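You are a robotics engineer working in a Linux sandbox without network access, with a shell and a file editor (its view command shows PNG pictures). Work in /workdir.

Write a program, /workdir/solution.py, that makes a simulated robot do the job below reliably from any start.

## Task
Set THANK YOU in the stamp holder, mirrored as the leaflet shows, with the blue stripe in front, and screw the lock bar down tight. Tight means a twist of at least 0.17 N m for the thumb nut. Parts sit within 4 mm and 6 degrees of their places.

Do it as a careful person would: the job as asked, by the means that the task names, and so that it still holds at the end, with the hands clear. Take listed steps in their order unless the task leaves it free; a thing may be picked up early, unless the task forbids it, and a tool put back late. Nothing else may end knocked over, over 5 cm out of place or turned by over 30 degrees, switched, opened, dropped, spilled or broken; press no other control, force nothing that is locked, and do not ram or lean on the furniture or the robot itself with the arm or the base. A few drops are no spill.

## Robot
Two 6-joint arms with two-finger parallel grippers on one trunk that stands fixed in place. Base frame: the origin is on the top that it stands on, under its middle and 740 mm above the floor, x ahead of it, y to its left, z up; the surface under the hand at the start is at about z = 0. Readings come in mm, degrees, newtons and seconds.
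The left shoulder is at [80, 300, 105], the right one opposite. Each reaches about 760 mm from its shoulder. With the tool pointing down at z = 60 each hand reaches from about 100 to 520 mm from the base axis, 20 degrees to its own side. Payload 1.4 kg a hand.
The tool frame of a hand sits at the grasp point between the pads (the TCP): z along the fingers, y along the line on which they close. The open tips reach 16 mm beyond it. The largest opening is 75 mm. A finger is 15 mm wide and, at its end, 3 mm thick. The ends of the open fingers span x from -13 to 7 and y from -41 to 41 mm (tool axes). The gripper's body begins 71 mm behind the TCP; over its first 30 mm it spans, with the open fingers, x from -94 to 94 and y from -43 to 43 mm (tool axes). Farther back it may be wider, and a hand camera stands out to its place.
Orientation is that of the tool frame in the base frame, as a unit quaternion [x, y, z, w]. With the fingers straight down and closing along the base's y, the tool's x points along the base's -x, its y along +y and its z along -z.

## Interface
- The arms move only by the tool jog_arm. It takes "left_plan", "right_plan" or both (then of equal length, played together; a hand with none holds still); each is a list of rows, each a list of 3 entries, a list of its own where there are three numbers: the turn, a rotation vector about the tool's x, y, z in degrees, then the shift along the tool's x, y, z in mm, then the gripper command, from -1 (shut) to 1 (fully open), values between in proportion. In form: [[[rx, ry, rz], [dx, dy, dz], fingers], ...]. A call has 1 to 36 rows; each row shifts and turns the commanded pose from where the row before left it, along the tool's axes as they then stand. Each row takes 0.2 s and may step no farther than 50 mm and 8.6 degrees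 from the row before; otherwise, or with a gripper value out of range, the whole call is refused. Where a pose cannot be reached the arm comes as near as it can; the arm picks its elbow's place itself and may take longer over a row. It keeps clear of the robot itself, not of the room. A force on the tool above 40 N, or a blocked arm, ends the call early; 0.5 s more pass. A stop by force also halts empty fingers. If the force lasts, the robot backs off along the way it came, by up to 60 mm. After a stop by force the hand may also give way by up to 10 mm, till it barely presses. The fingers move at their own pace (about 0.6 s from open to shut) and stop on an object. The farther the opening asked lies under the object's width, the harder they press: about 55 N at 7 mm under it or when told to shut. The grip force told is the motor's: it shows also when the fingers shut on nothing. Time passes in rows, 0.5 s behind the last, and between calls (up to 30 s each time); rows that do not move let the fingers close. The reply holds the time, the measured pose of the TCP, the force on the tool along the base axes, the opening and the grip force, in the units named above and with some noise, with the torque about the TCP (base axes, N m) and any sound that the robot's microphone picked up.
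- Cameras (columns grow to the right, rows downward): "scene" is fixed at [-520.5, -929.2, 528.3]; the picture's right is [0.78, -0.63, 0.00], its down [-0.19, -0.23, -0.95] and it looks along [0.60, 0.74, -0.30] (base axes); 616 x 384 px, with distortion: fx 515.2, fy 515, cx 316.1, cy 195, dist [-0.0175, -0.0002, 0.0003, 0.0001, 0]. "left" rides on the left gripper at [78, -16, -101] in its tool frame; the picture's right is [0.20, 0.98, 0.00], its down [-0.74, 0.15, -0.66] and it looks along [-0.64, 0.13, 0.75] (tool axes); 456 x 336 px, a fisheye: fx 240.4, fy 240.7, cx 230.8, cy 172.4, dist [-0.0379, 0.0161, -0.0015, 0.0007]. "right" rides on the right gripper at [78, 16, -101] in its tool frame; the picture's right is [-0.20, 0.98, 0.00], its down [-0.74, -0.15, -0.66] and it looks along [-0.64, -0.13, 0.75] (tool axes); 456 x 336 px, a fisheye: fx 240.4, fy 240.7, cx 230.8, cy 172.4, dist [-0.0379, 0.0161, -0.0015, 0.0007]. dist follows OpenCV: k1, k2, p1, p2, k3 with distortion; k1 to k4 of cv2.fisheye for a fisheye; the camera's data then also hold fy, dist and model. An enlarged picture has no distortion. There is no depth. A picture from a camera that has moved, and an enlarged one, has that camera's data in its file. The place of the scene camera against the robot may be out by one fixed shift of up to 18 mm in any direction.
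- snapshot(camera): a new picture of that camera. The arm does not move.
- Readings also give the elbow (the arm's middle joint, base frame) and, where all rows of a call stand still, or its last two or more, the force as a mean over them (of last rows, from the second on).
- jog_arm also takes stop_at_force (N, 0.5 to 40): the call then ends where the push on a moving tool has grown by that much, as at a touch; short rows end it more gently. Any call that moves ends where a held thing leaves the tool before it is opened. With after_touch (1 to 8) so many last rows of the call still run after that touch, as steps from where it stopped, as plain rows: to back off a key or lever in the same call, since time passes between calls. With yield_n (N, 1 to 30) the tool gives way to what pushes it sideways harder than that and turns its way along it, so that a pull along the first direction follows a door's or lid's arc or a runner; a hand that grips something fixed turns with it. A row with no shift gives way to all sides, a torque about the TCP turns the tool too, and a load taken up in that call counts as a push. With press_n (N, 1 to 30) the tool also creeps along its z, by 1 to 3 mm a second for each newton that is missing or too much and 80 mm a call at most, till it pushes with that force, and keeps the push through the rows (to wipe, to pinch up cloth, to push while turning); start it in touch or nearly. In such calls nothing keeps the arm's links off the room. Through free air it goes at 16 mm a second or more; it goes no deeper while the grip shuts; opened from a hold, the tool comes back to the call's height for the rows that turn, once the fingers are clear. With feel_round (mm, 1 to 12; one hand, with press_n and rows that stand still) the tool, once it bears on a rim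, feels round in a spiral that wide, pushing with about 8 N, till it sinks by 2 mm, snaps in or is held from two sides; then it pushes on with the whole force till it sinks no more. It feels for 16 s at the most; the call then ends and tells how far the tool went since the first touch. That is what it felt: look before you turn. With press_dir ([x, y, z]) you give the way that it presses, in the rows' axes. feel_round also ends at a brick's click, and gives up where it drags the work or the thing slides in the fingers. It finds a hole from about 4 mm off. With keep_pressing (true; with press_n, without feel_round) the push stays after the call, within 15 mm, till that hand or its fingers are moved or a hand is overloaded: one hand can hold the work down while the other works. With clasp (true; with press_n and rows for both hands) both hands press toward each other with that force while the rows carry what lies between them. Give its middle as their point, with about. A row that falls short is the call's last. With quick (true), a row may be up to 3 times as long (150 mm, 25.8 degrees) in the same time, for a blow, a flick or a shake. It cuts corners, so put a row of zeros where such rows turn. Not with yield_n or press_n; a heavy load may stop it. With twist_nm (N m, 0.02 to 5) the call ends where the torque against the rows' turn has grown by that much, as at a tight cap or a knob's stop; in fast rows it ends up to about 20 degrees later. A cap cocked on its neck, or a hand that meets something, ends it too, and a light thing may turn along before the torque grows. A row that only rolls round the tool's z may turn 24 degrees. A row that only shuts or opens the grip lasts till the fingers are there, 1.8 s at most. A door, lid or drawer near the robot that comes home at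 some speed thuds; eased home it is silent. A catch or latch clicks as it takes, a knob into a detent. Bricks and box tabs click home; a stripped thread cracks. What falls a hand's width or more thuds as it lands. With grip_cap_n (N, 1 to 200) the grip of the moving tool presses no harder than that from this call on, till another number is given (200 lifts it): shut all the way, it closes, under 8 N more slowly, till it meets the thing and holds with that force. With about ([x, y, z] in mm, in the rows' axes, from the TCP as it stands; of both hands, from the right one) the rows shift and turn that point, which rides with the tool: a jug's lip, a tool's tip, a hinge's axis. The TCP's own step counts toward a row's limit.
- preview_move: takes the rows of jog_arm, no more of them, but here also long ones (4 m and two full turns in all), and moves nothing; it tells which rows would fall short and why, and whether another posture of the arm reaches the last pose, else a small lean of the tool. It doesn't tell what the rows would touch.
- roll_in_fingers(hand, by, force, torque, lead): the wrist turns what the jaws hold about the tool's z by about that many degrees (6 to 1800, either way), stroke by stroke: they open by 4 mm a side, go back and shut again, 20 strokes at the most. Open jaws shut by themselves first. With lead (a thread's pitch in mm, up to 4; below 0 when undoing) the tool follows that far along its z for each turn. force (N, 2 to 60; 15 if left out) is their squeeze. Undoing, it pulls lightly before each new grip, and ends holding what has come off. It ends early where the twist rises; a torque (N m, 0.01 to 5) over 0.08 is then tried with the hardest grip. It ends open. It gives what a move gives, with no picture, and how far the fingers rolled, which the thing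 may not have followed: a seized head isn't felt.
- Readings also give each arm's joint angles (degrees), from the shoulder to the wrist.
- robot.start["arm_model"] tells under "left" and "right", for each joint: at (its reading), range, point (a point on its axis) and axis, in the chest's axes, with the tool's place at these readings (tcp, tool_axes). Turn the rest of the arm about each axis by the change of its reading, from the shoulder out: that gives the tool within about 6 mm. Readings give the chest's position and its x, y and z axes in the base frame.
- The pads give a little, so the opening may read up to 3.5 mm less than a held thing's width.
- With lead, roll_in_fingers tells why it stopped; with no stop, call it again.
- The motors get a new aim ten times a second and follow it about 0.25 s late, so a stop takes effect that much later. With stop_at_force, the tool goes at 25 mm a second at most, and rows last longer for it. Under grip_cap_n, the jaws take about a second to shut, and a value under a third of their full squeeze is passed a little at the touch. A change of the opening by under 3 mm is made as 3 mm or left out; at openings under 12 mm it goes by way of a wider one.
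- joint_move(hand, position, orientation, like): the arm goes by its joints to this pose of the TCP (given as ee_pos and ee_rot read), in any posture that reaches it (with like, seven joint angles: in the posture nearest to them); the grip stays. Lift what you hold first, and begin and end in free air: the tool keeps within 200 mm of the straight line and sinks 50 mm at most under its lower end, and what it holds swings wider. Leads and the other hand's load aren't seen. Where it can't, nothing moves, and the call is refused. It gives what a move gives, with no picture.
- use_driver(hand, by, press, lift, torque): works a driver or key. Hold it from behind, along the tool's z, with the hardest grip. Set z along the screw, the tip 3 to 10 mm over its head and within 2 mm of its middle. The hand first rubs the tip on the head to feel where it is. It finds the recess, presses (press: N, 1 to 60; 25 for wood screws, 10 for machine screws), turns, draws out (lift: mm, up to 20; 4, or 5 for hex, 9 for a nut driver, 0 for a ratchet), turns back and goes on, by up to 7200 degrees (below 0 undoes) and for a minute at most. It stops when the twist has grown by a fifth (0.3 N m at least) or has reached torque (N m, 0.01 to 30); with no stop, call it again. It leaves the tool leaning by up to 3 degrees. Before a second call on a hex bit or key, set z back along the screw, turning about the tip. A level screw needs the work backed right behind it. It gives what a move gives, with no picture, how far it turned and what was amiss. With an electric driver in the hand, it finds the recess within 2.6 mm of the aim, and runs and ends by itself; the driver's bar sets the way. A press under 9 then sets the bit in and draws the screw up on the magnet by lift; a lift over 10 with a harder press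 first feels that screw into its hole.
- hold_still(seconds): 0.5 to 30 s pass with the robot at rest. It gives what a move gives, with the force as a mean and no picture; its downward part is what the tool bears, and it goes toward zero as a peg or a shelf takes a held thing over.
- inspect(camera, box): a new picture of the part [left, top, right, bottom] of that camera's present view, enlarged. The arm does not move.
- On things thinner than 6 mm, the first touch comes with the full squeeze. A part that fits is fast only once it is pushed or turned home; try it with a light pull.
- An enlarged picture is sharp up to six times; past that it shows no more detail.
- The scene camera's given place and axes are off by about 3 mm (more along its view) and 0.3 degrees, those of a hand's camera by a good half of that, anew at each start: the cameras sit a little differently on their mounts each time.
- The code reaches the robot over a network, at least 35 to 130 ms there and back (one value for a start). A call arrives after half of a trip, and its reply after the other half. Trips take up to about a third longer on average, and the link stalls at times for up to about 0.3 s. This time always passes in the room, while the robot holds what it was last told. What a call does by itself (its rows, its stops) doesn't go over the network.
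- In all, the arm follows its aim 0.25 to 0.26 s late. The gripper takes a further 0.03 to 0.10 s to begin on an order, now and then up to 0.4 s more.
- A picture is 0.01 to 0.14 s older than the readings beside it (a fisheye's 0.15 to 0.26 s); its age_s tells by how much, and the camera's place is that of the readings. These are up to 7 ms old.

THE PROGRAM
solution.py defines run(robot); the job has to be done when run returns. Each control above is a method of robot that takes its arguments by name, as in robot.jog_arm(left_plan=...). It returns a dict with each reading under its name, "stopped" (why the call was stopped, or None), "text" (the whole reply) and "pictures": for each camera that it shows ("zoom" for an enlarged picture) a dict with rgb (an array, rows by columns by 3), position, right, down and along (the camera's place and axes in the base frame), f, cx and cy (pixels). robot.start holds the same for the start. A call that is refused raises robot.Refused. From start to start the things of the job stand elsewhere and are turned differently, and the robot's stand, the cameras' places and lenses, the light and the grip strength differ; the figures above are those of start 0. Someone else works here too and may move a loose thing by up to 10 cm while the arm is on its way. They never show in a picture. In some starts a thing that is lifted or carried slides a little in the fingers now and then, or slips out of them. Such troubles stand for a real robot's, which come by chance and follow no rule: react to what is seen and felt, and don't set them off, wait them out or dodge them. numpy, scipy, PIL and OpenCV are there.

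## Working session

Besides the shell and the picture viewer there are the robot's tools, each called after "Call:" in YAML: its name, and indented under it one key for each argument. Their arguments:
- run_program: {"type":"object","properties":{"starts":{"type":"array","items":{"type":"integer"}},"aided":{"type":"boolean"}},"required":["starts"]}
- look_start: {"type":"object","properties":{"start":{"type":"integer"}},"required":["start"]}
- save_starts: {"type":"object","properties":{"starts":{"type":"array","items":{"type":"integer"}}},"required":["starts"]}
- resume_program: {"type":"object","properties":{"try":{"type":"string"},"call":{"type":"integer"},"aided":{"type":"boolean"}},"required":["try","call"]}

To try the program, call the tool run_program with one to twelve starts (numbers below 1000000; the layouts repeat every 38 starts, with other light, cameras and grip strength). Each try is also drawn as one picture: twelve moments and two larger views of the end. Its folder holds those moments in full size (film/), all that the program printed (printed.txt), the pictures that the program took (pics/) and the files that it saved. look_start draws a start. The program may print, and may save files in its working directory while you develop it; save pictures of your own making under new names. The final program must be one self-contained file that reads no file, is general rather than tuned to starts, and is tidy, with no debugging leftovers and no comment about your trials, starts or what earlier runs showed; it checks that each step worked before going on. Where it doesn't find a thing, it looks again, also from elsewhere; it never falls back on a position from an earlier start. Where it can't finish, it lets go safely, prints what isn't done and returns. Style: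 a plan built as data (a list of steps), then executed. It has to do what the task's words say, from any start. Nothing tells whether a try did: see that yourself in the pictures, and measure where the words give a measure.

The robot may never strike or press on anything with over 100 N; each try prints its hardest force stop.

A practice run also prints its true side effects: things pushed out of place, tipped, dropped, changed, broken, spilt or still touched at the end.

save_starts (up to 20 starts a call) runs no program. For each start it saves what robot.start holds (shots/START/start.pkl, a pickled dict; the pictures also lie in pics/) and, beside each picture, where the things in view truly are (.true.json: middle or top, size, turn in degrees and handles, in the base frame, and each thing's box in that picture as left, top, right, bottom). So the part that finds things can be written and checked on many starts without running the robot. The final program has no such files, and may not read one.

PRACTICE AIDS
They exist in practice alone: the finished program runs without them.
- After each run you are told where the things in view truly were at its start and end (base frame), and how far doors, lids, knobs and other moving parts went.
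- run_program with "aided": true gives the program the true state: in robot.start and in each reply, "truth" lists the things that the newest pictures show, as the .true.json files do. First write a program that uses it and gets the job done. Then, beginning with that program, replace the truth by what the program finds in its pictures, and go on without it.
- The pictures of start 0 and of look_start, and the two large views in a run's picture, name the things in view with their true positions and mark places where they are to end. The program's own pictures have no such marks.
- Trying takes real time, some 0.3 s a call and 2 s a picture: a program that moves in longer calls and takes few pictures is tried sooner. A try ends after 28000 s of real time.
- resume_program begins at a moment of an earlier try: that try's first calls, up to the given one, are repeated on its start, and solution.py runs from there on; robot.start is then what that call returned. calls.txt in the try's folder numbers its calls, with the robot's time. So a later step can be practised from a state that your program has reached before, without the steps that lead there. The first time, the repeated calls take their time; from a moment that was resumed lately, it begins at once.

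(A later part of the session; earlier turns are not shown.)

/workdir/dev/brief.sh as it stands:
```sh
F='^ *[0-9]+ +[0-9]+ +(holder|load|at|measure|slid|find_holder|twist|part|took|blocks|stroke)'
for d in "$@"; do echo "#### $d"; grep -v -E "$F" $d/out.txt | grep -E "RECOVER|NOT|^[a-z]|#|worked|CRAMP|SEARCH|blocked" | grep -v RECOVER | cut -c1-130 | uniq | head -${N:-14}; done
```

Call:
run_program:
  starts: [142,77,98,106,78,80,83,86,87,88,89,91]
  aided: true

```text
start 142: the program ran to its end; ended at 2040 s after 1443 calls; force stops 1, the hardest at 40 N; side effects: none; picture: runs/049_start142/film.png
truly, at the start (base frame, mm): stamp holder middle [321.0, 482.0, 21.0], turned 85.0 degrees; letter t block middle [218.0, 424.0, 17.0], turned 149.0 degrees; letter h block middle [385.0, 669.0, 17.0], turned 44.0 degrees; letter a block middle [223.0, 118.0, 17.0], turned 91.0 degrees; letter n block middle [217.0, 701.0, 17.0], turned -7.0 degrees; letter k block middle [188.0, 655.0, 17.0], turned 73.0 degrees; heart block middle [46.0, 678.0, 17.0], turned -106.0 degrees; letter y block middle [259.0, 342.0, 17.0], turned -92.0 degrees; letter o block middle [231.0, 476.0, 17.0], turned 143.0 degrees; letter u block middle [296.0, 625.0, 17.0], turned 16.0 degrees; heart block middle [63.0, 620.0, 17.0], turned -37.0 degrees; lock bar middle [426.0, 445.0, 6.0], turned -96.0 degrees; thumb nut middle [192.0, 368.0, 7.0], turned 49.0 degrees; thumb nut middle [328.0, 302.0, 7.0], turned 8.0 degrees; letter v block middle [275.0, 715.0, 17.0], turned -89.0 degrees; lantern post middle [385.0, -77.0, 80.0], turned -90.0 degrees
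truly, at the end (base frame, mm): stamp holder middle [314.0, 485.0, 21.0], turned -88.0 degrees; letter t block middle [341.0, 445.0, 29.0], turned -88.0 degrees; letter h block middle [340.0, 465.0, 29.0], turned 92.0 degrees; letter a block middle [340.0, 485.0, 29.0], turned -88.0 degrees; letter n block middle [339.0, 505.0, 29.0], turned 92.0 degrees; letter k block middle [339.0, 525.0, 29.0], turned -88.0 degrees; heart block middle [46.0, 678.0, 17.0], turned -106.0 degrees; letter y block middle [297.0, 467.0, 29.0], turned -88.0 degrees; letter o block middle [296.0, 487.0, 29.0], turned -88.0 degrees; letter u block middle [295.0, 508.0, 29.0], turned -88.0 degrees; heart block middle [63.0, 620.0, 17.0], turned -37.0 degrees; lock bar middle [375.0, 224.0, 6.0], turned 90.0 degrees; thumb nut middle [192.0, 368.0, 7.0], turned 49.0 degrees; thumb nut middle [328.0, 302.0, 7.0], turned 8.0 degrees; letter v block middle [275.0, 715.0, 17.0], turned -89.0 degrees; pink mailer right inner wall middle [62.0, 946.0, 2.0], turned to 0.0 degrees (shut 90.0, open 0.0)
truly, parts that move: pink mailer right inner wall turns from 90 (shut) to 0 (open) degrees: 0 at the start, 0 to 0 on the way, 0 at the end; pink mailer right wall top turns from 90 (shut) to 0 (open) degrees: 0 at the start, 0 to 0 on the way, 0 at the end
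Not done: set the right heart; set the left heart; check both rows; put the lock bar on; get the loc

start 77: the program ran to its end; ended at 2126 s after 1053 calls; force stops 0; side effects: none; picture: runs/049_start77/film.png
truly, at the start (base frame, mm): stamp holder middle [368.0, 20.0, 21.0], turned 96.0 degrees; letter t block middle [231.0, 96.0, 17.0], turned 121.0 degrees; letter h block middle [154.0, 246.0, 17.0], turned -128.0 degrees; letter a block middle [169.0, -11.0, 17.0], turned 137.0 degrees; letter n block middle [326.0, 186.0, 17.0], turned -161.0 degrees; letter k block middle [499.0, 35.0, 17.0], turned 131.0 degrees; heart block middle [471.0, 207.0, 17.0], turned 138.0 degrees; letter y block middle [501.0, -36.0, 17.0], turned -129.0 degrees; letter o block middle [330.0, -285.0, 17.0], turned 110.0 degrees; letter u block middle [381.0, 286.0, 17.0], turned -30.0 degrees; heart block middle [201.0, -108.0, 17.0], turned 169.0 degrees; lock bar middle [455.0, 10.0, 6.0], turned -88.0 degrees; thumb nut middle [404.0, -144.0, 7.0], turned -138.0 degrees; thumb nut middle [476.0, -161.0, 7.0], turned -42.0 degrees; lantern post middle [435.0, -383.0, 80.0], turned 90.0 degrees; letter v block middle [325.0, 265.0, 17.0], turned -89.0 degrees
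truly, at the end (base frame, mm): stamp holder middle [360.0, 20.0, 21.0], turned -100.0 degrees; letter t block middle [378.0, -24.0, 29.0], turned -100.0 degrees; letter h block middle [382.0, -4.0, 29.0], turned 80.0 degrees; letter a block middle [385.0, 15.0, 29.0], turned -100.0 degrees; letter n block middle [388.0, 35.0, 29.0], turned 80.0 degrees; letter k block middle [392.0, 55.0, 29.0], turned -100.0 degrees; heart block middle [336.0, -17.0, 29.0], turned -100.0 degrees; letter y block middle [339.0, 3.0, 29.0], turned -100.0 degrees; letter o block middle [342.0, 23.0, 29.0], turned -100.0 degrees; letter u block middle [346.0, 43.0, 29.0], turned -100.0 degrees; heart block middle [349.0, 62.0, 29.0], turned -100.0 degrees; lock bar middle [363.0, 20.0, 24.0], turned -99.0 degrees; thumb nut middle [352.0, -50.0, 36.0], turned 134.0 degrees; thumb nut middle [375.0, 89.0, 36.0], turned 55.0 degrees; pink mailer middle [112.0, 690.0, 2.0], turned -90.0 degrees; pink mailer back wall middle [203.0, 690.0, 2.0], turned to -0.0 degrees (shut 90.0, open 0.0)
truly, parts that move: pink mailer back wall turns from 90 (shut) to 0 (open) degrees: -0 at the start, -0 to -0 on the way, -0 at the end; pink mailer right back ear turns from 90 (shut) to 0 (open) degrees: 0 at the start, 0 to 0 on the way, 0 at the end; pink mailer right outer wall turns from 90 (shut) to 0 (open) degrees: -0 at the start, -0 to -0 on the way, -0 at the end; pink mailer right lid wing turns from 90 (shut) to 0 (open) degrees: 0 at the start, 0 to 0 on the way, 0 at the end; pink mailer right inner wall turns from 90 (shut) to 0 (open) degrees: 0 at the start, 0 to 0 on the way, 0 at the end; pink mailer lid turns from 90 (shut) to 0 (open) degrees: -0 at the start, -0 to -0 on the way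, -0 at the end
THANK YOU is set and the lock bar is tight.

start 98: the program ran to its end; ended at 1985 s after 1039 calls; force stops 0; side effects: none; picture: runs/049_start98/film.png
truly, at the start (base frame, mm): stamp holder middle [338.0, 8.0, 21.0], turned 102.0 degrees; letter t block middle [183.0, -15.0, 17.0], turned 109.0 degrees; letter h block middle [458.0, 190.0, 17.0], turned 174.0 degrees; letter a block middle [199.0, 52.0, 17.0], turned 36.0 degrees; letter n block middle [268.0, 310.0, 17.0], turned 47.0 degrees; letter k block middle [247.0, 150.0, 17.0], turned 137.0 degrees; heart block middle [444.0, 256.0, 17.0], turned -115.0 degrees; letter y block middle [320.0, -327.0, 17.0], turned 13.0 degrees; letter o block middle [306.0, -137.0, 17.0], turned 101.0 degrees; letter u block middle [91.0, 122.0, 17.0], turned 88.0 degrees; heart block middle [299.0, 191.0, 17.0], turned 107.0 degrees; lock bar middle [476.0, 63.0, 6.0], turned 92.0 degrees; thumb nut middle [482.0, -250.0, 7.0], turned -113.0 degrees; thumb nut middle [101.0, -83.0, 7.0], turned -126.0 degrees; lantern post middle [435.0, -383.0, 80.0], turned 90.0 degrees; letter v block middle [325.0, 265.0, 17.0], turned -89.0 degrees
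truly, at the end (base frame, mm): stamp holder middle [331.0, 11.0, 21.0], turned -95.0 degrees; letter t block middle [353.0, -31.0, 29.0], turned -95.0 degrees; letter h block middle [355.0, -11.0, 29.0], turned 85.0 degrees; letter a block middle [357.0, 10.0, 29.0], turned -95.0 degrees; letter n block middle [358.0, 30.0, 29.0], turned -95.0 degrees; letter k block middle [360.0, 50.0, 29.0], turned -95.0 degrees; heart block middle [317.0, 53.0, 29.0], turned -95.0 degrees; letter y block middle [312.0, -8.0, 29.0], turned -95.0 degrees; letter o block middle [314.0, 13.0, 29.0], turned 86.0 degrees; letter u block middle [315.0, 33.0, 29.0], turned -95.0 degrees; heart block middle [310.0, -28.0, 29.0], turned -95.0 degrees; lock bar middle [335.0, 11.0, 24.0], turned 85.0 degrees; thumb nut middle [341.0, 81.0, 36.0], turned -76.0 degrees; thumb nut middle [329.0, -59.0, 36.0], turned 150.0 degrees; pink mailer middle [112.0, 690.0, 2.0], turned -90.0 degrees; pink mailer back wall middle [203.0, 690.0, 2.0], turned to -0.0 degrees (shut 90.0, open 0.0)
truly, parts that move: pink mailer lid turns from 90 (shut) to 0 (open) degrees: -0 at the start, -0 to -0 on the way, -0 at the end; pink mailer right lid wing turns from 90 (shut) to 0 (open) degrees: 0 at the start, 0 to 0 on the way, 0 at the end; pink mailer right back ear turns from 90 (shut) to 0 (open) degrees: 0 at the start, 0 to 0 on the way, 0 at the end; pink mailer right outer wall turns from 90 (shut) to 0 (open) degrees: -0 at the start, -0 to -0 on the way, -0 at the end; pink mailer back wall turns from 90 (shut) to 0 (open) degrees: -0 at the start, -0 to -0 on the way, -0 at the end
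THANK YOU is set and the lock bar is tight.

start 106: the program ran to its end; ended at 2399 s after 1306 calls; force stops 0; side effects: none; picture: runs/049_start106/film.png
truly, at the start (base frame, mm): stamp holder middle [363.0, 23.0, 21.0], turned 85.0 degrees; letter t block middle [267.0, -8.0, 17.0], turned 103.0 degrees; letter h block middle [219.0, -59.0, 17.0], turned 112.0 degrees; letter a block middle [433.0, -298.0, 17.0], turned -93.0 degrees; letter n block middle [237.0, 206.0, 17.0], turned 65.0 degrees; heart block middle [154.0, 262.0, 17.0], turned 160.0 degrees; letter y block middle [166.0, -33.0, 17.0], turned -25.0 degrees; letter o block middle [371.0, -277.0, 17.0], turned -178.0 degrees; letter u block middle [137.0, 49.0, 17.0], turned 74.0 degrees; heart block middle [462.0, -217.0, 17.0], turned 81.0 degrees; lock bar middle [455.0, -57.0, 6.0], turned -89.0 degrees; thumb nut middle [402.0, -186.0, 7.0], turned 8.0 degrees; thumb nut middle [281.0, -250.0, 7.0], turned -47.0 degrees; letter e block middle [325.0, -295.0, 17.0], turned -87.0 degrees; letter v block middle [325.0, 215.0, 17.0], turned -89.0 degrees; lantern post middle [435.0, -433.0, 80.0], turned 90.0 degrees
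truly, at the end (base frame, mm): stamp holder middle [358.0, 22.0, 21.0], turned -99.0 degrees; letter t block middle [377.0, -22.0, 29.0], turned -98.0 degrees; letter h block middle [380.0, -2.0, 29.0], turned 82.0 degrees; letter a block middle [383.0, 18.0, 29.0], turned -98.0 degrees; letter n block middle [386.0, 38.0, 29.0], turned -98.0 degrees; letter k block middle [389.0, 57.0, 29.0], turned -98.0 degrees; heart block middle [346.0, 65.0, 29.0], turned -99.0 degrees; letter y block middle [337.0, 5.0, 29.0], turned -99.0 degrees; letter o block middle [340.0, 24.0, 29.0], turned -99.0 degrees; letter u block middle [343.0, 44.0, 29.0], turned -98.0 degrees; heart block middle [334.0, -15.0, 29.0], turned -99.0 degrees; lock bar middle [362.0, 21.0, 24.0], turned 82.0 degrees; thumb nut middle [351.0, -47.0, 36.0], turned -80.0 degrees; thumb nut middle [372.0, 91.0, 36.0], turned -100.0 degrees; pink mailer middle [112.0, 640.0, 2.0], turned -90.0 degrees; pink mailer left outer wall middle [112.0, 765.0, 2.0], turned to -0.0 degrees (shut 90.0, open 0.0)
truly, parts that move: pink mailer left outer wall turns from 90 (shut) to 0 (open) degrees: -0 at the start, -0 to -0 on the way, -0 at the end; pink mailer front wall turns from 90 (shut) to 0 (open) degrees: 0 at the start, 0 to 0 on the way, 0 at the end; pink mailer right back ear turns from 90 (shut) to 0 (open) degrees: 0 at the start, 0 to 0 on the way, 0 at the end; pink mailer back wall turns from 90 (shut) to 0 (open) degrees: -0 at the start, -0 to -0 on the way, -0 at the end; pink mailer right outer wall turns from 90 (shut) to 0 (open) degrees: -0 at the start, -0 to -0 on the way, -0 at the end; pink mailer right lid wing turns from 90 (shut) to 0 (open) degrees: 0 at the start, 0 to 0 on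 the way, 0 at the end; pink mailer right inner wall turns from 90 (shut) to 0 (open) degrees: 0 at the start, 0 to 0 on the way, 0 at the end
THANK YOU is set and the lock bar is tight.

start 78: the program ran to its end; ended at 1831 s after 905 calls; force stops 0; side effects: none; picture: runs/049_start78/film.png
truly, at the start (base frame, mm): stamp holder middle [331.0, 49.0, 21.0], turned -81.0 degrees; letter t block middle [348.0, -326.0, 17.0], turned 63.0 degrees; letter h block middle [395.0, 299.0, 17.0], turned 131.0 degrees; letter a block middle [392.0, -115.0, 17.0], turned -168.0 degrees; letter n block middle [233.0, -80.0, 17.0], turned -108.0 degrees; letter k block middle [424.0, 151.0, 17.0], turned 38.0 degrees; heart block middle [168.0, 145.0, 17.0], turned -86.0 degrees; letter y block middle [455.0, -190.0, 17.0], turned 177.0 degrees; letter o block middle [149.0, -134.0, 17.0], turned 48.0 degrees; letter u block middle [197.0, -13.0, 17.0], turned -86.0 degrees; heart block middle [200.0, 311.0, 17.0], turned 57.0 degrees; lock bar middle [464.0, -40.0, 6.0], turned 87.0 degrees; thumb nut middle [481.0, 75.0, 7.0], turned 62.0 degrees; thumb nut middle [282.0, -99.0, 7.0], turned 132.0 degrees; lantern post middle [435.0, -383.0, 80.0], turned 90.0 degrees; letter v block middle [325.0, 265.0, 17.0], turned -89.0 degrees
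truly, at the end (base frame, mm): stamp holder middle [330.0, 49.0, 21.0], turned -81.0 degrees; letter t block middle [361.0, 12.0, 29.0], turned -81.0 degrees; letter h block middle [358.0, 32.0, 29.0], turned 99.0 degrees; letter a block middle [355.0, 52.0, 29.0], turned -81.0 degrees; letter n block middle [352.0, 72.0, 29.0], turned -81.0 degrees; letter k block middle [349.0, 92.0, 29.0], turned -81.0 degrees; heart block middle [318.0, 6.0, 29.0], turned -81.0 degrees; letter y block middle [315.0, 26.0, 29.0], turned -81.0 degrees; letter o block middle [312.0, 47.0, 29.0], turned 99.0 degrees; letter u block middle [309.0, 66.0, 29.0], turned -81.0 degrees; heart block middle [306.0, 86.0, 29.0], turned -81.0 degrees; lock bar middle [333.0, 50.0, 24.0], turned 99.0 degrees; thumb nut middle [322.0, 118.0, 36.0], turned 54.0 degrees; thumb nut middle [344.0, -20.0, 36.0], turned 60.0 degrees; pink mailer middle [112.0, 690.0, 2.0], turned -90.0 degrees; pink mailer back wall middle [203.0, 690.0, 2.0], turned to -0.0 degrees (shut 90.0, open 0.0)
truly, parts that move: pink mailer right back ear turns from 90 (shut) to 0 (open) degrees: 0 at the start, 0 to 0 on the way, 0 at the end; pink mailer lid turns from 90 (shut) to 0 (open) degrees: -0 at the start, -0 to -0 on the way, -0 at the end; pink mailer right lid wing turns from 90 (shut) to 0 (open) degrees: 0 at the start, 0 to 0 on the way, 0 at the end; pink mailer right outer wall turns from 90 (shut) to 0 (open) degrees: -0 at the start, -0 to -0 on the way, -0 at the end; pink mailer back wall turns from 90 (shut) to 0 (open) degrees: -0 at the start, -0 to -0 on the way, -0 at the end; pink mailer right inner wall turns from 90 (shut) to 0 (open) degrees: 0 at the start, 0 to 0 on the way, 0 at the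 end
THANK YOU is set and the lock bar is tight.

start 80: the program ran to its end; ended at 1641 s after 855 calls; force stops 0; side effects: none; picture: runs/049_start80/film.png
truly, at the start (base frame, mm): stamp holder middle [294.0, 5.0, 21.0], turned -93.0 degrees; letter t block middle [151.0, 45.0, 17.0], turned 79.0 degrees; letter h block middle [269.0, 207.0, 17.0], turned 90.0 degrees; letter a block middle [277.0, -135.0, 17.0], turned -134.0 degrees; letter n block middle [352.0, 257.0, 17.0], turned -15.0 degrees; letter k block middle [104.0, -62.0, 17.0], turned -28.0 degrees; heart block middle [248.0, 129.0, 17.0], turned 78.0 degrees; letter y block middle [309.0, -190.0, 17.0], turned 132.0 degrees; letter o block middle [378.0, -225.0, 17.0], turned -36.0 degrees; letter u block middle [154.0, 85.0, 17.0], turned -177.0 degrees; heart block middle [138.0, 174.0, 17.0], turned 25.0 degrees; lock bar middle [404.0, 51.0, 6.0], turned 69.0 degrees; thumb nut middle [203.0, 81.0, 7.0], turned 142.0 degrees; thumb nut middle [159.0, -80.0, 7.0], turned -24.0 degrees; lantern post middle [385.0, -383.0, 80.0], turned 90.0 degrees; lantern post middle [385.0, -431.0, 80.0], turned 90.0 degrees
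truly, at the end (base frame, mm): stamp holder middle [294.0, 5.0, 21.0], turned -93.0 degrees; letter t block middle [318.0, -37.0, 29.0], turned -93.0 degrees; letter h block middle [319.0, -17.0, 29.0], turned 87.0 degrees; letter a block middle [320.0, 3.0, 29.0], turned -93.0 degrees; letter n block middle [320.0, 23.0, 29.0], turned -93.0 degrees; letter k block middle [321.0, 44.0, 29.0], turned -92.0 degrees; heart block middle [278.0, 46.0, 29.0], turned -93.0 degrees; letter y block middle [275.0, -15.0, 29.0], turned -93.0 degrees; letter o block middle [277.0, 5.0, 29.0], turned 87.0 degrees; letter u block middle [277.0, 25.0, 29.0], turned -93.0 degrees; heart block middle [274.0, -35.0, 29.0], turned -93.0 degrees; lock bar middle [298.0, 5.0, 24.0], turned 87.0 degrees; thumb nut middle [295.0, -65.0, 36.0], turned 61.0 degrees; thumb nut middle [301.0, 75.0, 36.0], turned -131.0 degrees; pink mailer back wall middle [153.0, 690.0, 2.0], turned to -0.0 degrees (shut 90.0, open 0.0); pink mailer middle [62.0, 690.0, 2.0], turned -90.0 degrees
truly, parts that move: pink mailer lid turns from 90 (shut) to 0 (open) degrees: -0 at the start, -0 to -0 on the way, -0 at the end; pink mailer right lid wing turns from 90 (shut) to 0 (open) degrees: 0 at the start, 0 to 0 on the way, 0 at the end; pink mailer right back ear turns from 90 (shut) to 0 (open) degrees: 0 at the start, 0 to 0 on the way, 0 at the end; pink mailer back wall turns from 90 (shut) to 0 (open) degrees: -0 at the start, -0 to -0 on the way, -0 at the end
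THANK YOU is set and the lock bar is tight.

start 83: the program ran to its end; ended at 1872 s after 941 calls; force stops 0; side effects: none; picture: runs/049_start83/film.png
truly, at the start (base frame, mm): stamp holder middle [339.0, -2.0, 21.0], turned -97.0 degrees; letter t block middle [425.0, -150.0, 17.0], turned -177.0 degrees; letter h block middle [452.0, 131.0, 17.0], turned -114.0 degrees; letter a block middle [196.0, 226.0, 17.0], turned 159.0 degrees; letter n block middle [313.0, 160.0, 17.0], turned -15.0 degrees; letter k block middle [242.0, -11.0, 17.0], turned 14.0 degrees; heart block middle [262.0, 149.0, 17.0], turned 102.0 degrees; letter o block middle [405.0, -262.0, 17.0], turned -166.0 degrees; letter u block middle [234.0, 305.0, 17.0], turned 163.0 degrees; heart block middle [286.0, -162.0, 17.0], turned 39.0 degrees; lock bar middle [446.0, -34.0, 6.0], turned 100.0 degrees; thumb nut middle [238.0, 48.0, 7.0], turned 99.0 degrees; lantern post middle [435.0, -383.0, 80.0], turned 90.0 degrees; letter v block middle [325.0, 265.0, 17.0], turned -89.0 degrees; letter e block middle [325.0, -245.0, 17.0], turned -87.0 degrees; lantern post middle [435.0, -431.0, 80.0], turned 90.0 degrees
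truly, at the end (base frame, mm): stamp holder middle [339.0, -2.0, 21.0], turned -97.0 degrees; letter t block middle [359.0, -46.0, 29.0], turned -97.0 degrees; letter h block middle [361.0, -26.0, 29.0], turned 83.0 degrees; letter a block middle [363.0, -6.0, 29.0], turned -97.0 degrees; letter n block middle [366.0, 14.0, 29.0], turned -97.0 degrees; letter k block middle [369.0, 34.0, 29.0], turned -97.0 degrees; heart block middle [315.0, -40.0, 29.0], turned -97.0 degrees; letter y block middle [318.0, -21.0, 29.0], turned -97.0 degrees; letter o block middle [321.0, 1.0, 29.0], turned -97.0 degrees; letter u block middle [323.0, 21.0, 29.0], turned -97.0 degrees; heart block middle [326.0, 40.0, 29.0], turned -97.0 degrees; lock bar middle [342.0, -3.0, 24.0], turned 82.0 degrees; thumb nut middle [351.0, 67.0, 36.0], turned -10.0 degrees; thumb nut middle [333.0, -72.0, 36.0], turned -13.0 degrees; pink mailer right front ear middle [23.0, 574.0, 2.0], turned to -0.0 degrees (shut 90.0, open 0.0); pink mailer right inner wall middle [112.0, 496.0, 2.0], turned to 0.0 degrees (shut 90.0, open 0.0)
truly, parts that move: pink mailer back wall turns from 90 (shut) to 0 (open) degrees: -0 at the start, -0 to -0 on the way, -0 at the end; pink mailer right back ear turns from 90 (shut) to 0 (open) degrees: 0 at the start, 0 to 0 on the way, 0 at the end; pink mailer lid turns from 90 (shut) to 0 (open) degrees: -0 at the start, -0 to -0 on the way, -0 at the end; pink mailer right lid wing turns from 90 (shut) to 0 (open) degrees: 0 at the start, 0 to 0 on the way, 0 at the end; pink mailer right outer wall turns from 90 (shut) to 0 (open) degrees: -0 at the start, -0 to -0 on the way, -0 at the end; pink mailer right front ear turns from 90 (shut) to 0 (open) degrees: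 -0 at the start, -0 to -0 on the way, -0 at the end; pink mailer right inner wall turns from 90 (shut) to 0 (open) degrees: 0 at the start, 0 to 0 on the way, 0 at the end
THANK YOU is set and the lock bar is tight.

start 86: the program ran to its end; ended at 5859 s after 2250 calls; force stops 0; side effects: none; picture: runs/049_start86/film.png
truly, at the start (base frame, mm): stamp holder middle [333.0, -20.0, 21.0], turned -87.0 degrees; letter t block middle [448.0, 111.0, 17.0], turned 113.0 degrees; letter h block middle [162.0, 263.0, 17.0], turned 116.0 degrees; letter a block middle [225.0, -65.0, 17.0], turned 49.0 degrees; letter n block middle [139.0, -67.0, 17.0], turned -86.0 degrees; letter k block middle [288.0, 135.0, 17.0], turned -82.0 degrees; heart block middle [458.0, 189.0, 17.0], turned -2.0 degrees; letter y block middle [164.0, -186.0, 17.0], turned 58.0 degrees; letter o block middle [325.0, -211.0, 17.0], turned 177.0 degrees; letter u block middle [174.0, 27.0, 17.0], turned 129.0 degrees; heart block middle [109.0, 134.0, 17.0], turned 160.0 degrees; lock bar middle [454.0, -73.0, 6.0], turned -96.0 degrees; thumb nut middle [380.0, -164.0, 7.0], turned 62.0 degrees; thumb nut middle [275.0, -246.0, 7.0], turned 57.0 degrees; letter e block middle [325.0, -295.0, 17.0], turned -87.0 degrees; letter v block middle [325.0, 215.0, 17.0], turned -89.0 degrees
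truly, at the end (base frame, mm): stamp holder middle [333.0, -20.0, 21.0], turned -87.0 degrees; letter t block middle [361.0, -60.0, 29.0], turned -87.0 degrees; letter h block middle [360.0, -40.0, 29.0], turned -87.0 degrees; letter a block middle [359.0, -20.0, 29.0], turned -87.0 degrees; letter n block middle [358.0, 0.0, 29.0], turned -87.0 degrees; letter k block middle [353.0, 20.0, 28.0], turned -87.0 degrees; heart block middle [317.0, -62.0, 29.0], turned -87.0 degrees; letter y block middle [316.0, -42.0, 29.0], turned -87.0 degrees; letter o block middle [315.0, -22.0, 28.0], turned -87.0 degrees; letter u block middle [312.0, 0.0, 30.0], turned -87.0 degrees; heart block middle [310.0, 19.0, 31.0], turned -87.0 degrees; lock bar middle [326.0, -18.0, 50.0], turned -96.0 degrees; thumb nut middle [329.0, 101.0, 7.0], turned 75.0 degrees; thumb nut middle [310.0, -104.0, 25.0], turned -81.0 degrees; pink mailer middle [112.0, 640.0, 2.0], turned -90.0 degrees; pink mailer left outer wall middle [112.0, 765.0, 2.0], turned to -0.0 degrees (shut 90.0, open 0.0)
truly, parts that move: pink mailer back wall turns from 90 (shut) to 0 (open) degrees: -0 at the start, -0 to -0 on the way, -0 at the end; pink mailer right back ear turns from 90 (shut) to 0 (open) degrees: 0 at the start, 0 to 0 on the way, 0 at the end; pink mailer right lid wing turns from 90 (shut) to 0 (open) degrees: 0 at the start, 0 to 0 on the way, 0 at the end; pink mailer left outer wall turns from 90 (shut) to 0 (open) degrees: -0 at the start, -0 to -0 on the way, -0 at the end; pink mailer right inner wall turns from 90 (shut) to 0 (open) degrees: 0 at the start, 0 to 0 on the way, 0 at the end
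Not done: get the lock bar down onto the rib; put the left nut on; tighten the right nut; tighten th

start 87: the program ran to its end; ended at 2005 s after 935 calls; force stops 0; side effects: none; picture: runs/049_start87/film.png
truly, at the start (base frame, mm): stamp holder middle [337.0, -3.0, 21.0], turned -86.0 degrees; letter t block middle [386.0, -133.0, 17.0], turned -68.0 degrees; letter h block middle [361.0, 218.0, 17.0], turned -124.0 degrees; letter a block middle [468.0, -195.0, 17.0], turned 42.0 degrees; letter n block middle [234.0, -18.0, 17.0], turned -44.0 degrees; letter k block middle [176.0, 242.0, 17.0], turned -129.0 degrees; heart block middle [129.0, 136.0, 17.0], turned 14.0 degrees; letter y block middle [260.0, -125.0, 17.0], turned 6.0 degrees; letter o block middle [182.0, -117.0, 17.0], turned 39.0 degrees; letter u block middle [427.0, -22.0, 17.0], turned 150.0 degrees; lock bar middle [480.0, -38.0, 6.0], turned -97.0 degrees; thumb nut middle [321.0, 163.0, 7.0], turned 141.0 degrees; lantern post middle [435.0, -383.0, 80.0], turned 90.0 degrees; letter v block middle [325.0, 265.0, 17.0], turned -89.0 degrees; letter e block middle [325.0, -245.0, 17.0], turned -87.0 degrees; lantern post middle [435.0, -431.0, 80.0], turned 90.0 degrees
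truly, at the end (base frame, mm): stamp holder middle [337.0, -3.0, 21.0], turned -86.0 degrees; letter t block middle [365.0, -40.0, 29.0], turned -86.0 degrees; letter h block middle [363.0, -20.0, 29.0], turned 94.0 degrees; letter a block middle [362.0, 0.0, 29.0], turned -86.0 degrees; letter n block middle [361.0, 20.0, 29.0], turned -86.0 degrees; letter k block middle [359.0, 40.0, 29.0], turned -86.0 degrees; heart block middle [316.0, 37.0, 29.0], turned -86.0 degrees; letter y block middle [320.0, -23.0, 29.0], turned -86.0 degrees; letter o block middle [319.0, -3.0, 29.0], turned 94.0 degrees; letter u block middle [317.0, 17.0, 29.0], turned -86.0 degrees; heart block middle [321.0, -43.0, 29.0], turned -86.0 degrees; lock bar middle [340.0, -3.0, 24.0], turned -86.0 degrees; thumb nut middle [345.0, -72.0, 36.0], turned 39.0 degrees; thumb nut middle [335.0, 67.0, 36.0], turned -116.0 degrees; pink mailer middle [112.0, 690.0, 2.0], turned -90.0 degrees; pink mailer back wall middle [203.0, 690.0, 2.0], turned to -0.0 degrees (shut 90.0, open 0.0)
truly, parts that move: pink mailer back wall turns from 90 (shut) to 0 (open) degrees: -0 at the start, -0 to -0 on the way, -0 at the end; pink mailer right outer wall turns from 90 (shut) to 0 (open) degrees: -0 at the start, -0 to -0 on the way, -0 at the end; pink mailer front wall turns from 90 (shut) to 0 (open) degrees: 0 at the start, 0 to 0 on the way, 0 at the end; pink mailer right back ear turns from 90 (shut) to 0 (open) degrees: 0 at the start, 0 to 0 on the way, 0 at the end; pink mailer right inner wall turns from 90 (shut) to 0 (open) degrees: 0 at the start, 0 to 0 on the way, 0 at the end; pink mailer right lid wing turns from 90 (shut) to 0 (open) degrees: 0 at the start, 0 to 0 on the way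, 0 at the end
THANK YOU is set and the lock bar is tight.

start 88: the program ran to its end; ended at 1931 s after 948 calls; force stops 0; side effects: none; picture: runs/049_start88/film.png
truly, at the start (base frame, mm): stamp holder middle [352.0, 41.0, 21.0], turned -98.0 degrees; letter t block middle [434.0, -82.0, 17.0], turned 98.0 degrees; letter h block middle [256.0, 168.0, 17.0], turned 8.0 degrees; letter a block middle [173.0, -105.0, 17.0], turned 105.0 degrees; letter n block middle [466.0, 187.0, 17.0], turned -47.0 degrees; letter k block middle [290.0, -93.0, 17.0], turned -175.0 degrees; heart block middle [173.0, 56.0, 17.0], turned 94.0 degrees; letter y block middle [332.0, -192.0, 17.0], turned 28.0 degrees; letter o block middle [413.0, -230.0, 17.0], turned -158.0 degrees; letter u block middle [232.0, 69.0, 17.0], turned -37.0 degrees; heart block middle [408.0, 174.0, 17.0], turned 160.0 degrees; lock bar middle [475.0, 41.0, 6.0], turned 97.0 degrees; thumb nut middle [285.0, -150.0, 7.0], turned 90.0 degrees; thumb nut middle [208.0, -54.0, 7.0], turned 129.0 degrees; lantern post middle [435.0, -383.0, 80.0], turned 90.0 degrees; letter v block middle [325.0, 265.0, 17.0], turned -89.0 degrees
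truly, at the end (base frame, mm): stamp holder middle [351.0, 41.0, 21.0], turned -98.0 degrees; letter t block middle [370.0, -2.0, 29.0], turned -98.0 degrees; letter h block middle [373.0, 18.0, 29.0], turned -98.0 degrees; letter a block middle [376.0, 37.0, 29.0], turned -98.0 degrees; letter n block middle [379.0, 57.0, 29.0], turned -98.0 degrees; letter k block middle [382.0, 77.0, 29.0], turned -98.0 degrees; heart block middle [339.0, 83.0, 29.0], turned -98.0 degrees; letter y block middle [330.0, 24.0, 29.0], turned -98.0 degrees; letter o block middle [333.0, 44.0, 29.0], turned -98.0 degrees; letter u block middle [336.0, 64.0, 29.0], turned -98.0 degrees; heart block middle [327.0, 4.0, 29.0], turned -98.0 degrees; lock bar middle [354.0, 41.0, 24.0], turned 82.0 degrees; thumb nut middle [344.0, -29.0, 36.0], turned -121.0 degrees; thumb nut middle [364.0, 110.0, 36.0], turned 13.0 degrees; pink mailer middle [112.0, 690.0, 2.0], turned -90.0 degrees; pink mailer back wall middle [203.0, 690.0, 2.0], turned to -0.0 degrees (shut 90.0, open 0.0)
truly, parts that move: pink mailer back wall turns from 90 (shut) to 0 (open) degrees: -0 at the start, -0 to -0 on the way, -0 at the end; pink mailer right back ear turns from 90 (shut) to 0 (open) degrees: 0 at the start, 0 to 0 on the way, 0 at the end; pink mailer right outer wall turns from 90 (shut) to 0 (open) degrees: -0 at the start, -0 to -0 on the way, -0 at the end; pink mailer right lid wing turns from 90 (shut) to 0 (open) degrees: 0 at the start, 0 to 0 on the way, 0 at the end; pink mailer front wall turns from 90 (shut) to 0 (open) degrees: 0 at the start, 0 to 0 on the way, 0 at the end
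THANK YOU is set and the lock bar is tight.

start 89: the program ran to its end; ended at 1934 s after 966 calls; force stops 0; side effects: none; picture: runs/049_start89/film.png
truly, at the start (base frame, mm): stamp holder middle [352.0, 47.0, 21.0], turned -84.0 degrees; letter t block middle [246.0, 72.0, 17.0], turned 104.0 degrees; letter h block middle [222.0, 126.0, 17.0], turned -11.0 degrees; letter a block middle [212.0, 202.0, 17.0], turned 29.0 degrees; letter n block middle [235.0, 7.0, 17.0], turned -117.0 degrees; letter k block middle [244.0, 314.0, 17.0], turned -115.0 degrees; heart block middle [488.0, 110.0, 17.0], turned 119.0 degrees; letter y block middle [510.0, -198.0, 17.0], turned 76.0 degrees; letter o block middle [71.0, -129.0, 17.0], turned -137.0 degrees; letter u block middle [75.0, 163.0, 17.0], turned 31.0 degrees; heart block middle [267.0, 256.0, 17.0], turned -52.0 degrees; lock bar middle [455.0, -38.0, 6.0], turned -84.0 degrees; thumb nut middle [176.0, -142.0, 7.0], turned -125.0 degrees; thumb nut middle [475.0, 229.0, 7.0], turned -4.0 degrees; letter v block middle [325.0, 315.0, 17.0], turned -89.0 degrees; letter e block middle [325.0, -195.0, 17.0], turned -87.0 degrees
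truly, at the end (base frame, mm): stamp holder middle [351.0, 47.0, 21.0], turned -84.0 degrees; letter t block middle [381.0, 9.0, 29.0], turned -84.0 degrees; letter h block middle [379.0, 29.0, 29.0], turned -84.0 degrees; letter a block middle [377.0, 49.0, 29.0], turned -84.0 degrees; letter n block middle [375.0, 69.0, 29.0], turned -84.0 degrees; letter k block middle [372.0, 89.0, 29.0], turned -85.0 degrees; heart block middle [338.0, 5.0, 29.0], turned -84.0 degrees; letter y block middle [335.0, 25.0, 29.0], turned -84.0 degrees; letter o block middle [334.0, 45.0, 29.0], turned -84.0 degrees; letter u block middle [331.0, 65.0, 29.0], turned -84.0 degrees; heart block middle [329.0, 86.0, 29.0], turned -84.0 degrees; lock bar middle [355.0, 47.0, 24.0], turned -84.0 degrees; thumb nut middle [362.0, -22.0, 36.0], turned 163.0 degrees; thumb nut middle [348.0, 117.0, 36.0], turned -15.0 degrees; pink mailer right outer wall middle [112.0, 615.0, 2.0], turned to -0.0 degrees (shut 90.0, open 0.0); pink mailer middle [112.0, 740.0, 2.0], turned -90.0 degrees
truly, parts that move: pink mailer right back ear turns from 90 (shut) to 0 (open) degrees: 0 at the start, 0 to 0 on the way, 0 at the end; pink mailer right lid wing turns from 90 (shut) to 0 (open) degrees: 0 at the start, 0 to 0 on the way, 0 at the end; pink mailer right inner wall turns from 90 (shut) to 0 (open) degrees: 0 at the start, 0 to 0 on the way, 0 at the end; pink mailer right outer wall turns from 90 (shut) to 0 (open) degrees: -0 at the start, -0 to -0 on the way, -0 at the end
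THANK YOU is set and the lock bar is tight.

start 91: the program ran to its end; ended at 1695 s after 886 calls; force stops 0; side effects: none; picture: runs/049_start91/film.png
truly, at the start (base frame, mm): stamp holder middle [345.0, 6.0, 21.0], turned -92.0 degrees; letter t block middle [376.0, 145.0, 17.0], turned 111.0 degrees; letter a block middle [481.0, 26.0, 17.0], turned -171.0 degrees; letter n block middle [440.0, 172.0, 17.0], turned 27.0 degrees; letter k block middle [269.0, 281.0, 17.0], turned 95.0 degrees; heart block middle [495.0, 142.0, 17.0], turned -41.0 degrees; letter y block middle [491.0, -123.0, 17.0], turned -100.0 degrees; letter o block middle [394.0, -166.0, 17.0], turned 62.0 degrees; letter u block middle [129.0, 31.0, 17.0], turned 87.0 degrees; heart block middle [323.0, 218.0, 17.0], turned -121.0 degrees; lock bar middle [440.0, 42.0, 6.0], turned -93.0 degrees; thumb nut middle [192.0, 64.0, 7.0], turned -57.0 degrees; thumb nut middle [224.0, -107.0, 7.0], turned -163.0 degrees; lantern post middle [435.0, -383.0, 80.0], turned 90.0 degrees; letter v block middle [325.0, 265.0, 17.0], turned -89.0 degrees; letter e block middle [325.0, -245.0, 17.0], turned -87.0 degrees
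truly, at the end (base frame, mm): stamp holder middle [344.0, 6.0, 21.0], turned -92.0 degrees; letter t block middle [368.0, -36.0, 29.0], turned -92.0 degrees; letter h block middle [369.0, -16.0, 29.0], turned -92.0 degrees; letter a block middle [370.0, 4.0, 29.0], turned -92.0 degrees; letter n block middle [370.0, 24.0, 29.0], turned -92.0 degrees; letter k block middle [371.0, 44.0, 29.0], turned -92.0 degrees; heart block middle [328.0, 47.0, 29.0], turned -92.0 degrees; letter y block middle [326.0, -14.0, 29.0], turned -92.0 degrees; letter o block middle [327.0, 6.0, 29.0], turned 88.0 degrees; letter u block middle [327.0, 26.0, 29.0], turned -92.0 degrees; heart block middle [325.0, -34.0, 29.0], turned -92.0 degrees; lock bar middle [348.0, 5.0, 24.0], turned -92.0 degrees; thumb nut middle [345.0, -64.0, 36.0], turned -138.0 degrees; thumb nut middle [351.0, 75.0, 36.0], turned 90.0 degrees; pink mailer middle [112.0, 690.0, 2.0], turned -90.0 degrees; pink mailer back wall middle [203.0, 690.0, 2.0], turned to -0.0 degrees (shut 90.0, open 0.0)
truly, parts that move: pink mailer back wall turns from 90 (shut) to 0 (open) degrees: -0 at the start, -0 to -0 on the way, -0 at the end; pink mailer front wall turns from 90 (shut) to 0 (open) degrees: 0 at the start, 0 to 0 on the way, 0 at the end; pink mailer right back ear turns from 90 (shut) to 0 (open) degrees: 0 at the start, 0 to 0 on the way, 0 at the end; pink mailer right outer wall turns from 90 (shut) to 0 (open) degrees: -0 at the start, -0 to -0 on the way, -0 at the end; pink mailer right wall top turns from 90 (shut) to 0 (open) degrees: 0 at the start, 0 to 0 on the way, 0 at the end; pink mailer right lid wing turns from 90 (shut) to 0 (open) degrees: 0 at the start, 0 to 0 on the way, 0 at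 the end
THANK YOU is set and the lock bar is tight.
```

```bash
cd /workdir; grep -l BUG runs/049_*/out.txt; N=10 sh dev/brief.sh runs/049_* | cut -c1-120
```

```text
#### runs/049_start106
turn the blue stripe to the front: the fingers did not get round it
   #195 jog_arm: stopped in row 5 (right hand): the held thing left the tool; the commanded pose is now the measured one
turn the blue stripe to the front: stopped in row 5 (right hand): the held thing left the tool; the commanded pose is no
turn the blue stripe to the front: the holder is not to be seen
 239  351 SEARCH T [ 363.3 -125.3]
set K: the holder is not to be seen
set the left heart: the fingers did not get round it
 905 1494  worked 73.0 TRUE bar[1 -0 24 y180 t0]
   #964 jog_arm: stopped in row 7 (right hand): the held thing left the tool; the commanded pose is now the measured one
put the left nut on: stopped in row 7 (right hand): the held thing left the tool; the commanded pose is now the measured
#### runs/049_start142
 627  992 NOT THERE fallen block
 627  992 SEARCH heart [ 504.1 -417. ]
 678 1065 NOT THERE fallen block
 678 1065 SEARCH heart [534.4 316.8]
 844 1265 NOT THERE fallen block
 844 1265 SEARCH heart [567.8 488. ]
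 900 1334 NOT THERE fallen block
 900 1334 SEARCH heart [ 510.3 -560.7]
set the right heart: it is out of reach
1048 1513 SEARCH heart [ 518.7 -425.1]
#### runs/049_start77
 266  431   blocked 0 2
 266  431   CRAMPED
set H: the fingers did not get round it
set Y: the fingers did not get round it
 716 1307  worked 73.0 TRUE bar[0 -0 24 y0 t0]
#### runs/049_start78
 325  530 NOT THERE Y
 557  984  worked 73.0 TRUE bar[-1 -0 24 y180 t0]
#### runs/049_start80
#### runs/049_start83
#### runs/049_start86
put the lock bar on: it does not go on
 938 2028  worked 73.0 TRUE bar[1 -2 40 y1 t9]
 966 2106  worked -73.0 TRUE bar[1 -1 41 y1 t8]
get the lock bar down onto the rib: it does not go down
1005 2201  worked 73.0 TRUE bar[1 -1 40 y1 t9]
1035 2280  worked -73.0 TRUE bar[1 -1 41 y1 t9]
get the lock bar down onto the rib: it does not go down
1075 2376  worked 73.0 TRUE bar[1 -2 40 y1 t10]
1104 2453  worked -73.0 TRUE bar[1 -1 41 y1 t9]
get the lock bar down onto the rib: it does not go down
#### runs/049_start87
 591 1144  worked 73.0 TRUE bar[0 0 24 y0 t0]
#### runs/049_start88
 202  304 NOT THERE A
 202  304 SEARCH A [ 175.7 -109.4]
 562  982  worked 73.0 TRUE bar[1 -0 28 y180 t7]
 586 1056  worked -73.0 TRUE bar[-0 -1 24 y180 t0]
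#### runs/049_start89
#### runs/049_start91
#### runs/049_start98
set K: the holder is not to be seen
   #672 jog_arm: stopped in row 6 (right hand): the held thing left the tool; the commanded pose is now the measured one
put the right nut on: stopped in row 6 (right hand): the held thing left the tool; the commanded pose is now the measure
 676 1161 SEARCH nut [ 480.  -254.3]
 733 1258 SEARCH nut [ 385. -175.]
```

```bash
cd /workdir && F='^ *[0-9]+ +[0-9]+ +(holder|load|at|measure|slid|find_holder|twist|part|took|blocks|stroke)'; awk '/===== set the right heart/{f=1} f' runs/049_start142/out.txt | grep -v -E "$F" | head -50 | cut -c1-190
```

```text
 496  840 ===== set the right heart
 513  860   fallen fallen block 24 (535 317 89) 0.43 1.00 z-0.9
 539  888   fallen fallen block 20 (535 -47 -0) 0.50 0.58 z-2.4
 560  906   fallen fallen block 24 (543 477 80) 0.44 1.00 z-0.8
 580  937   fallen fallen nut 25 (356 -406 115) 0.50 1.00 z0.0
 583  937   fallen fallen block 20 (504 -420 -122) 0.47 0.76 z2.3
 588  944   fallen fallen block 20 (260 -23 178) 0.35 0.75 z-0.3
 599  957   fallen fallen block 20 (368 63 87) 0.47 0.94 z-1.4
 623  986 move fallen block right turn 0 lean -34 sway 0 (504 -417 -122) -> (335 -500 0) effort 9.8 last
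 627  992 NOT THERE fallen block
 627  992 SEARCH heart [ 504.1 -417. ]
 654 1021 RETRIEVE heart [ 504.1 -417. ]
 670 1039  STRAY block none fit 0.10 TRUE 
 670 1039  retrieved TRUE 
 670 1039 move fallen block left turn 180 lean -20 sway -14 (534 317 89) -> (410 325 -90) effort 5.6 DETOUR
 678 1065 NOT THERE fallen block
 678 1065 SEARCH heart [534.4 316.8]
 710 1087 RETRIEVE heart [534.4 316.8]
 729 1110  STRAY block none fit 0.00 TRUE 
 729 1110  retrieved TRUE 
 775 1171   fallen fallen block 24 (568 488 80) 0.46 0.79 z-2.7
 809 1215   fallen fallen nut 25 (356 -406 114) 0.52 1.00 z-0.4
 812 1215   fallen fallen nut 25 (435 209 -14) 0.60 1.00 z-0.7
 838 1246   fallen fallen block 24 (510 -561 -4) 0.42 0.68 z0.2
 840 1255 move fallen block left turn 180 lean -20 sway -14 (568 488 80) -> (410 400 -90) effort 14.6 DETOUR
 844 1265 NOT THERE fallen block
 844 1265 SEARCH heart [567.8 488. ]
 874 1291 RETRIEVE heart [567.8 488. ]
 892 1312  STRAY block none fit -0.15 TRUE 
 892 1312  retrieved TRUE 
 892 1312 move fallen block right turn 0 lean 40 sway 0 (510 -561 -4) -> (185 -600 -150) effort 9.9 DETOUR
 900 1334 NOT THERE fallen block
 900 1334 SEARCH heart [ 510.3 -560.7]
 918 1354 RETRIEVE heart [ 510.3 -560.7]
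 933 1372  STRAY block none fit 0.09 TRUE 
 933 1372  retrieved TRUE 
 954 1406   fallen fallen block 33 (334 299 138) 0.46 1.00 z-1.0
 987 1438   fallen fallen block 24 (561 375 -88) 0.44 1.00 z-1.6
1004 1463   fallen fallen block 20 (433 -460 -89) 0.47 0.77 z0.0
1011 1470   fallen fallen block 24 (518 -424 -121) 0.53 1.00 z-1.4
set the right heart: it is out of reach
1048 1513 RECOVER
1048 1513 SEARCH heart [ 518.7 -425.1]
1069 1537 RETRIEVE heart [ 518.7 -425.1]
   #1083 jog_arm: stopped in row 28 (right hand): the force on the tool passed its limit at 40 N (the readings are from after the stop); the commanded pose is now the measured one
set the right heart: stopped in row 28 (right hand): the force on the tool passed its limit at 40 N (the readings are from after the stop); the commanded pose is now the measured one
1083 1558 RECOVER
1084 1559 move fallen block right turn 180 lean 0 sway 0 (434 -461 -89) -> (360 -475 180) effort 0.0 DETOUR
1088 1564 NOT THERE fallen block
1088 1564 SEARCH heart [ 433.8 -460.9]
```

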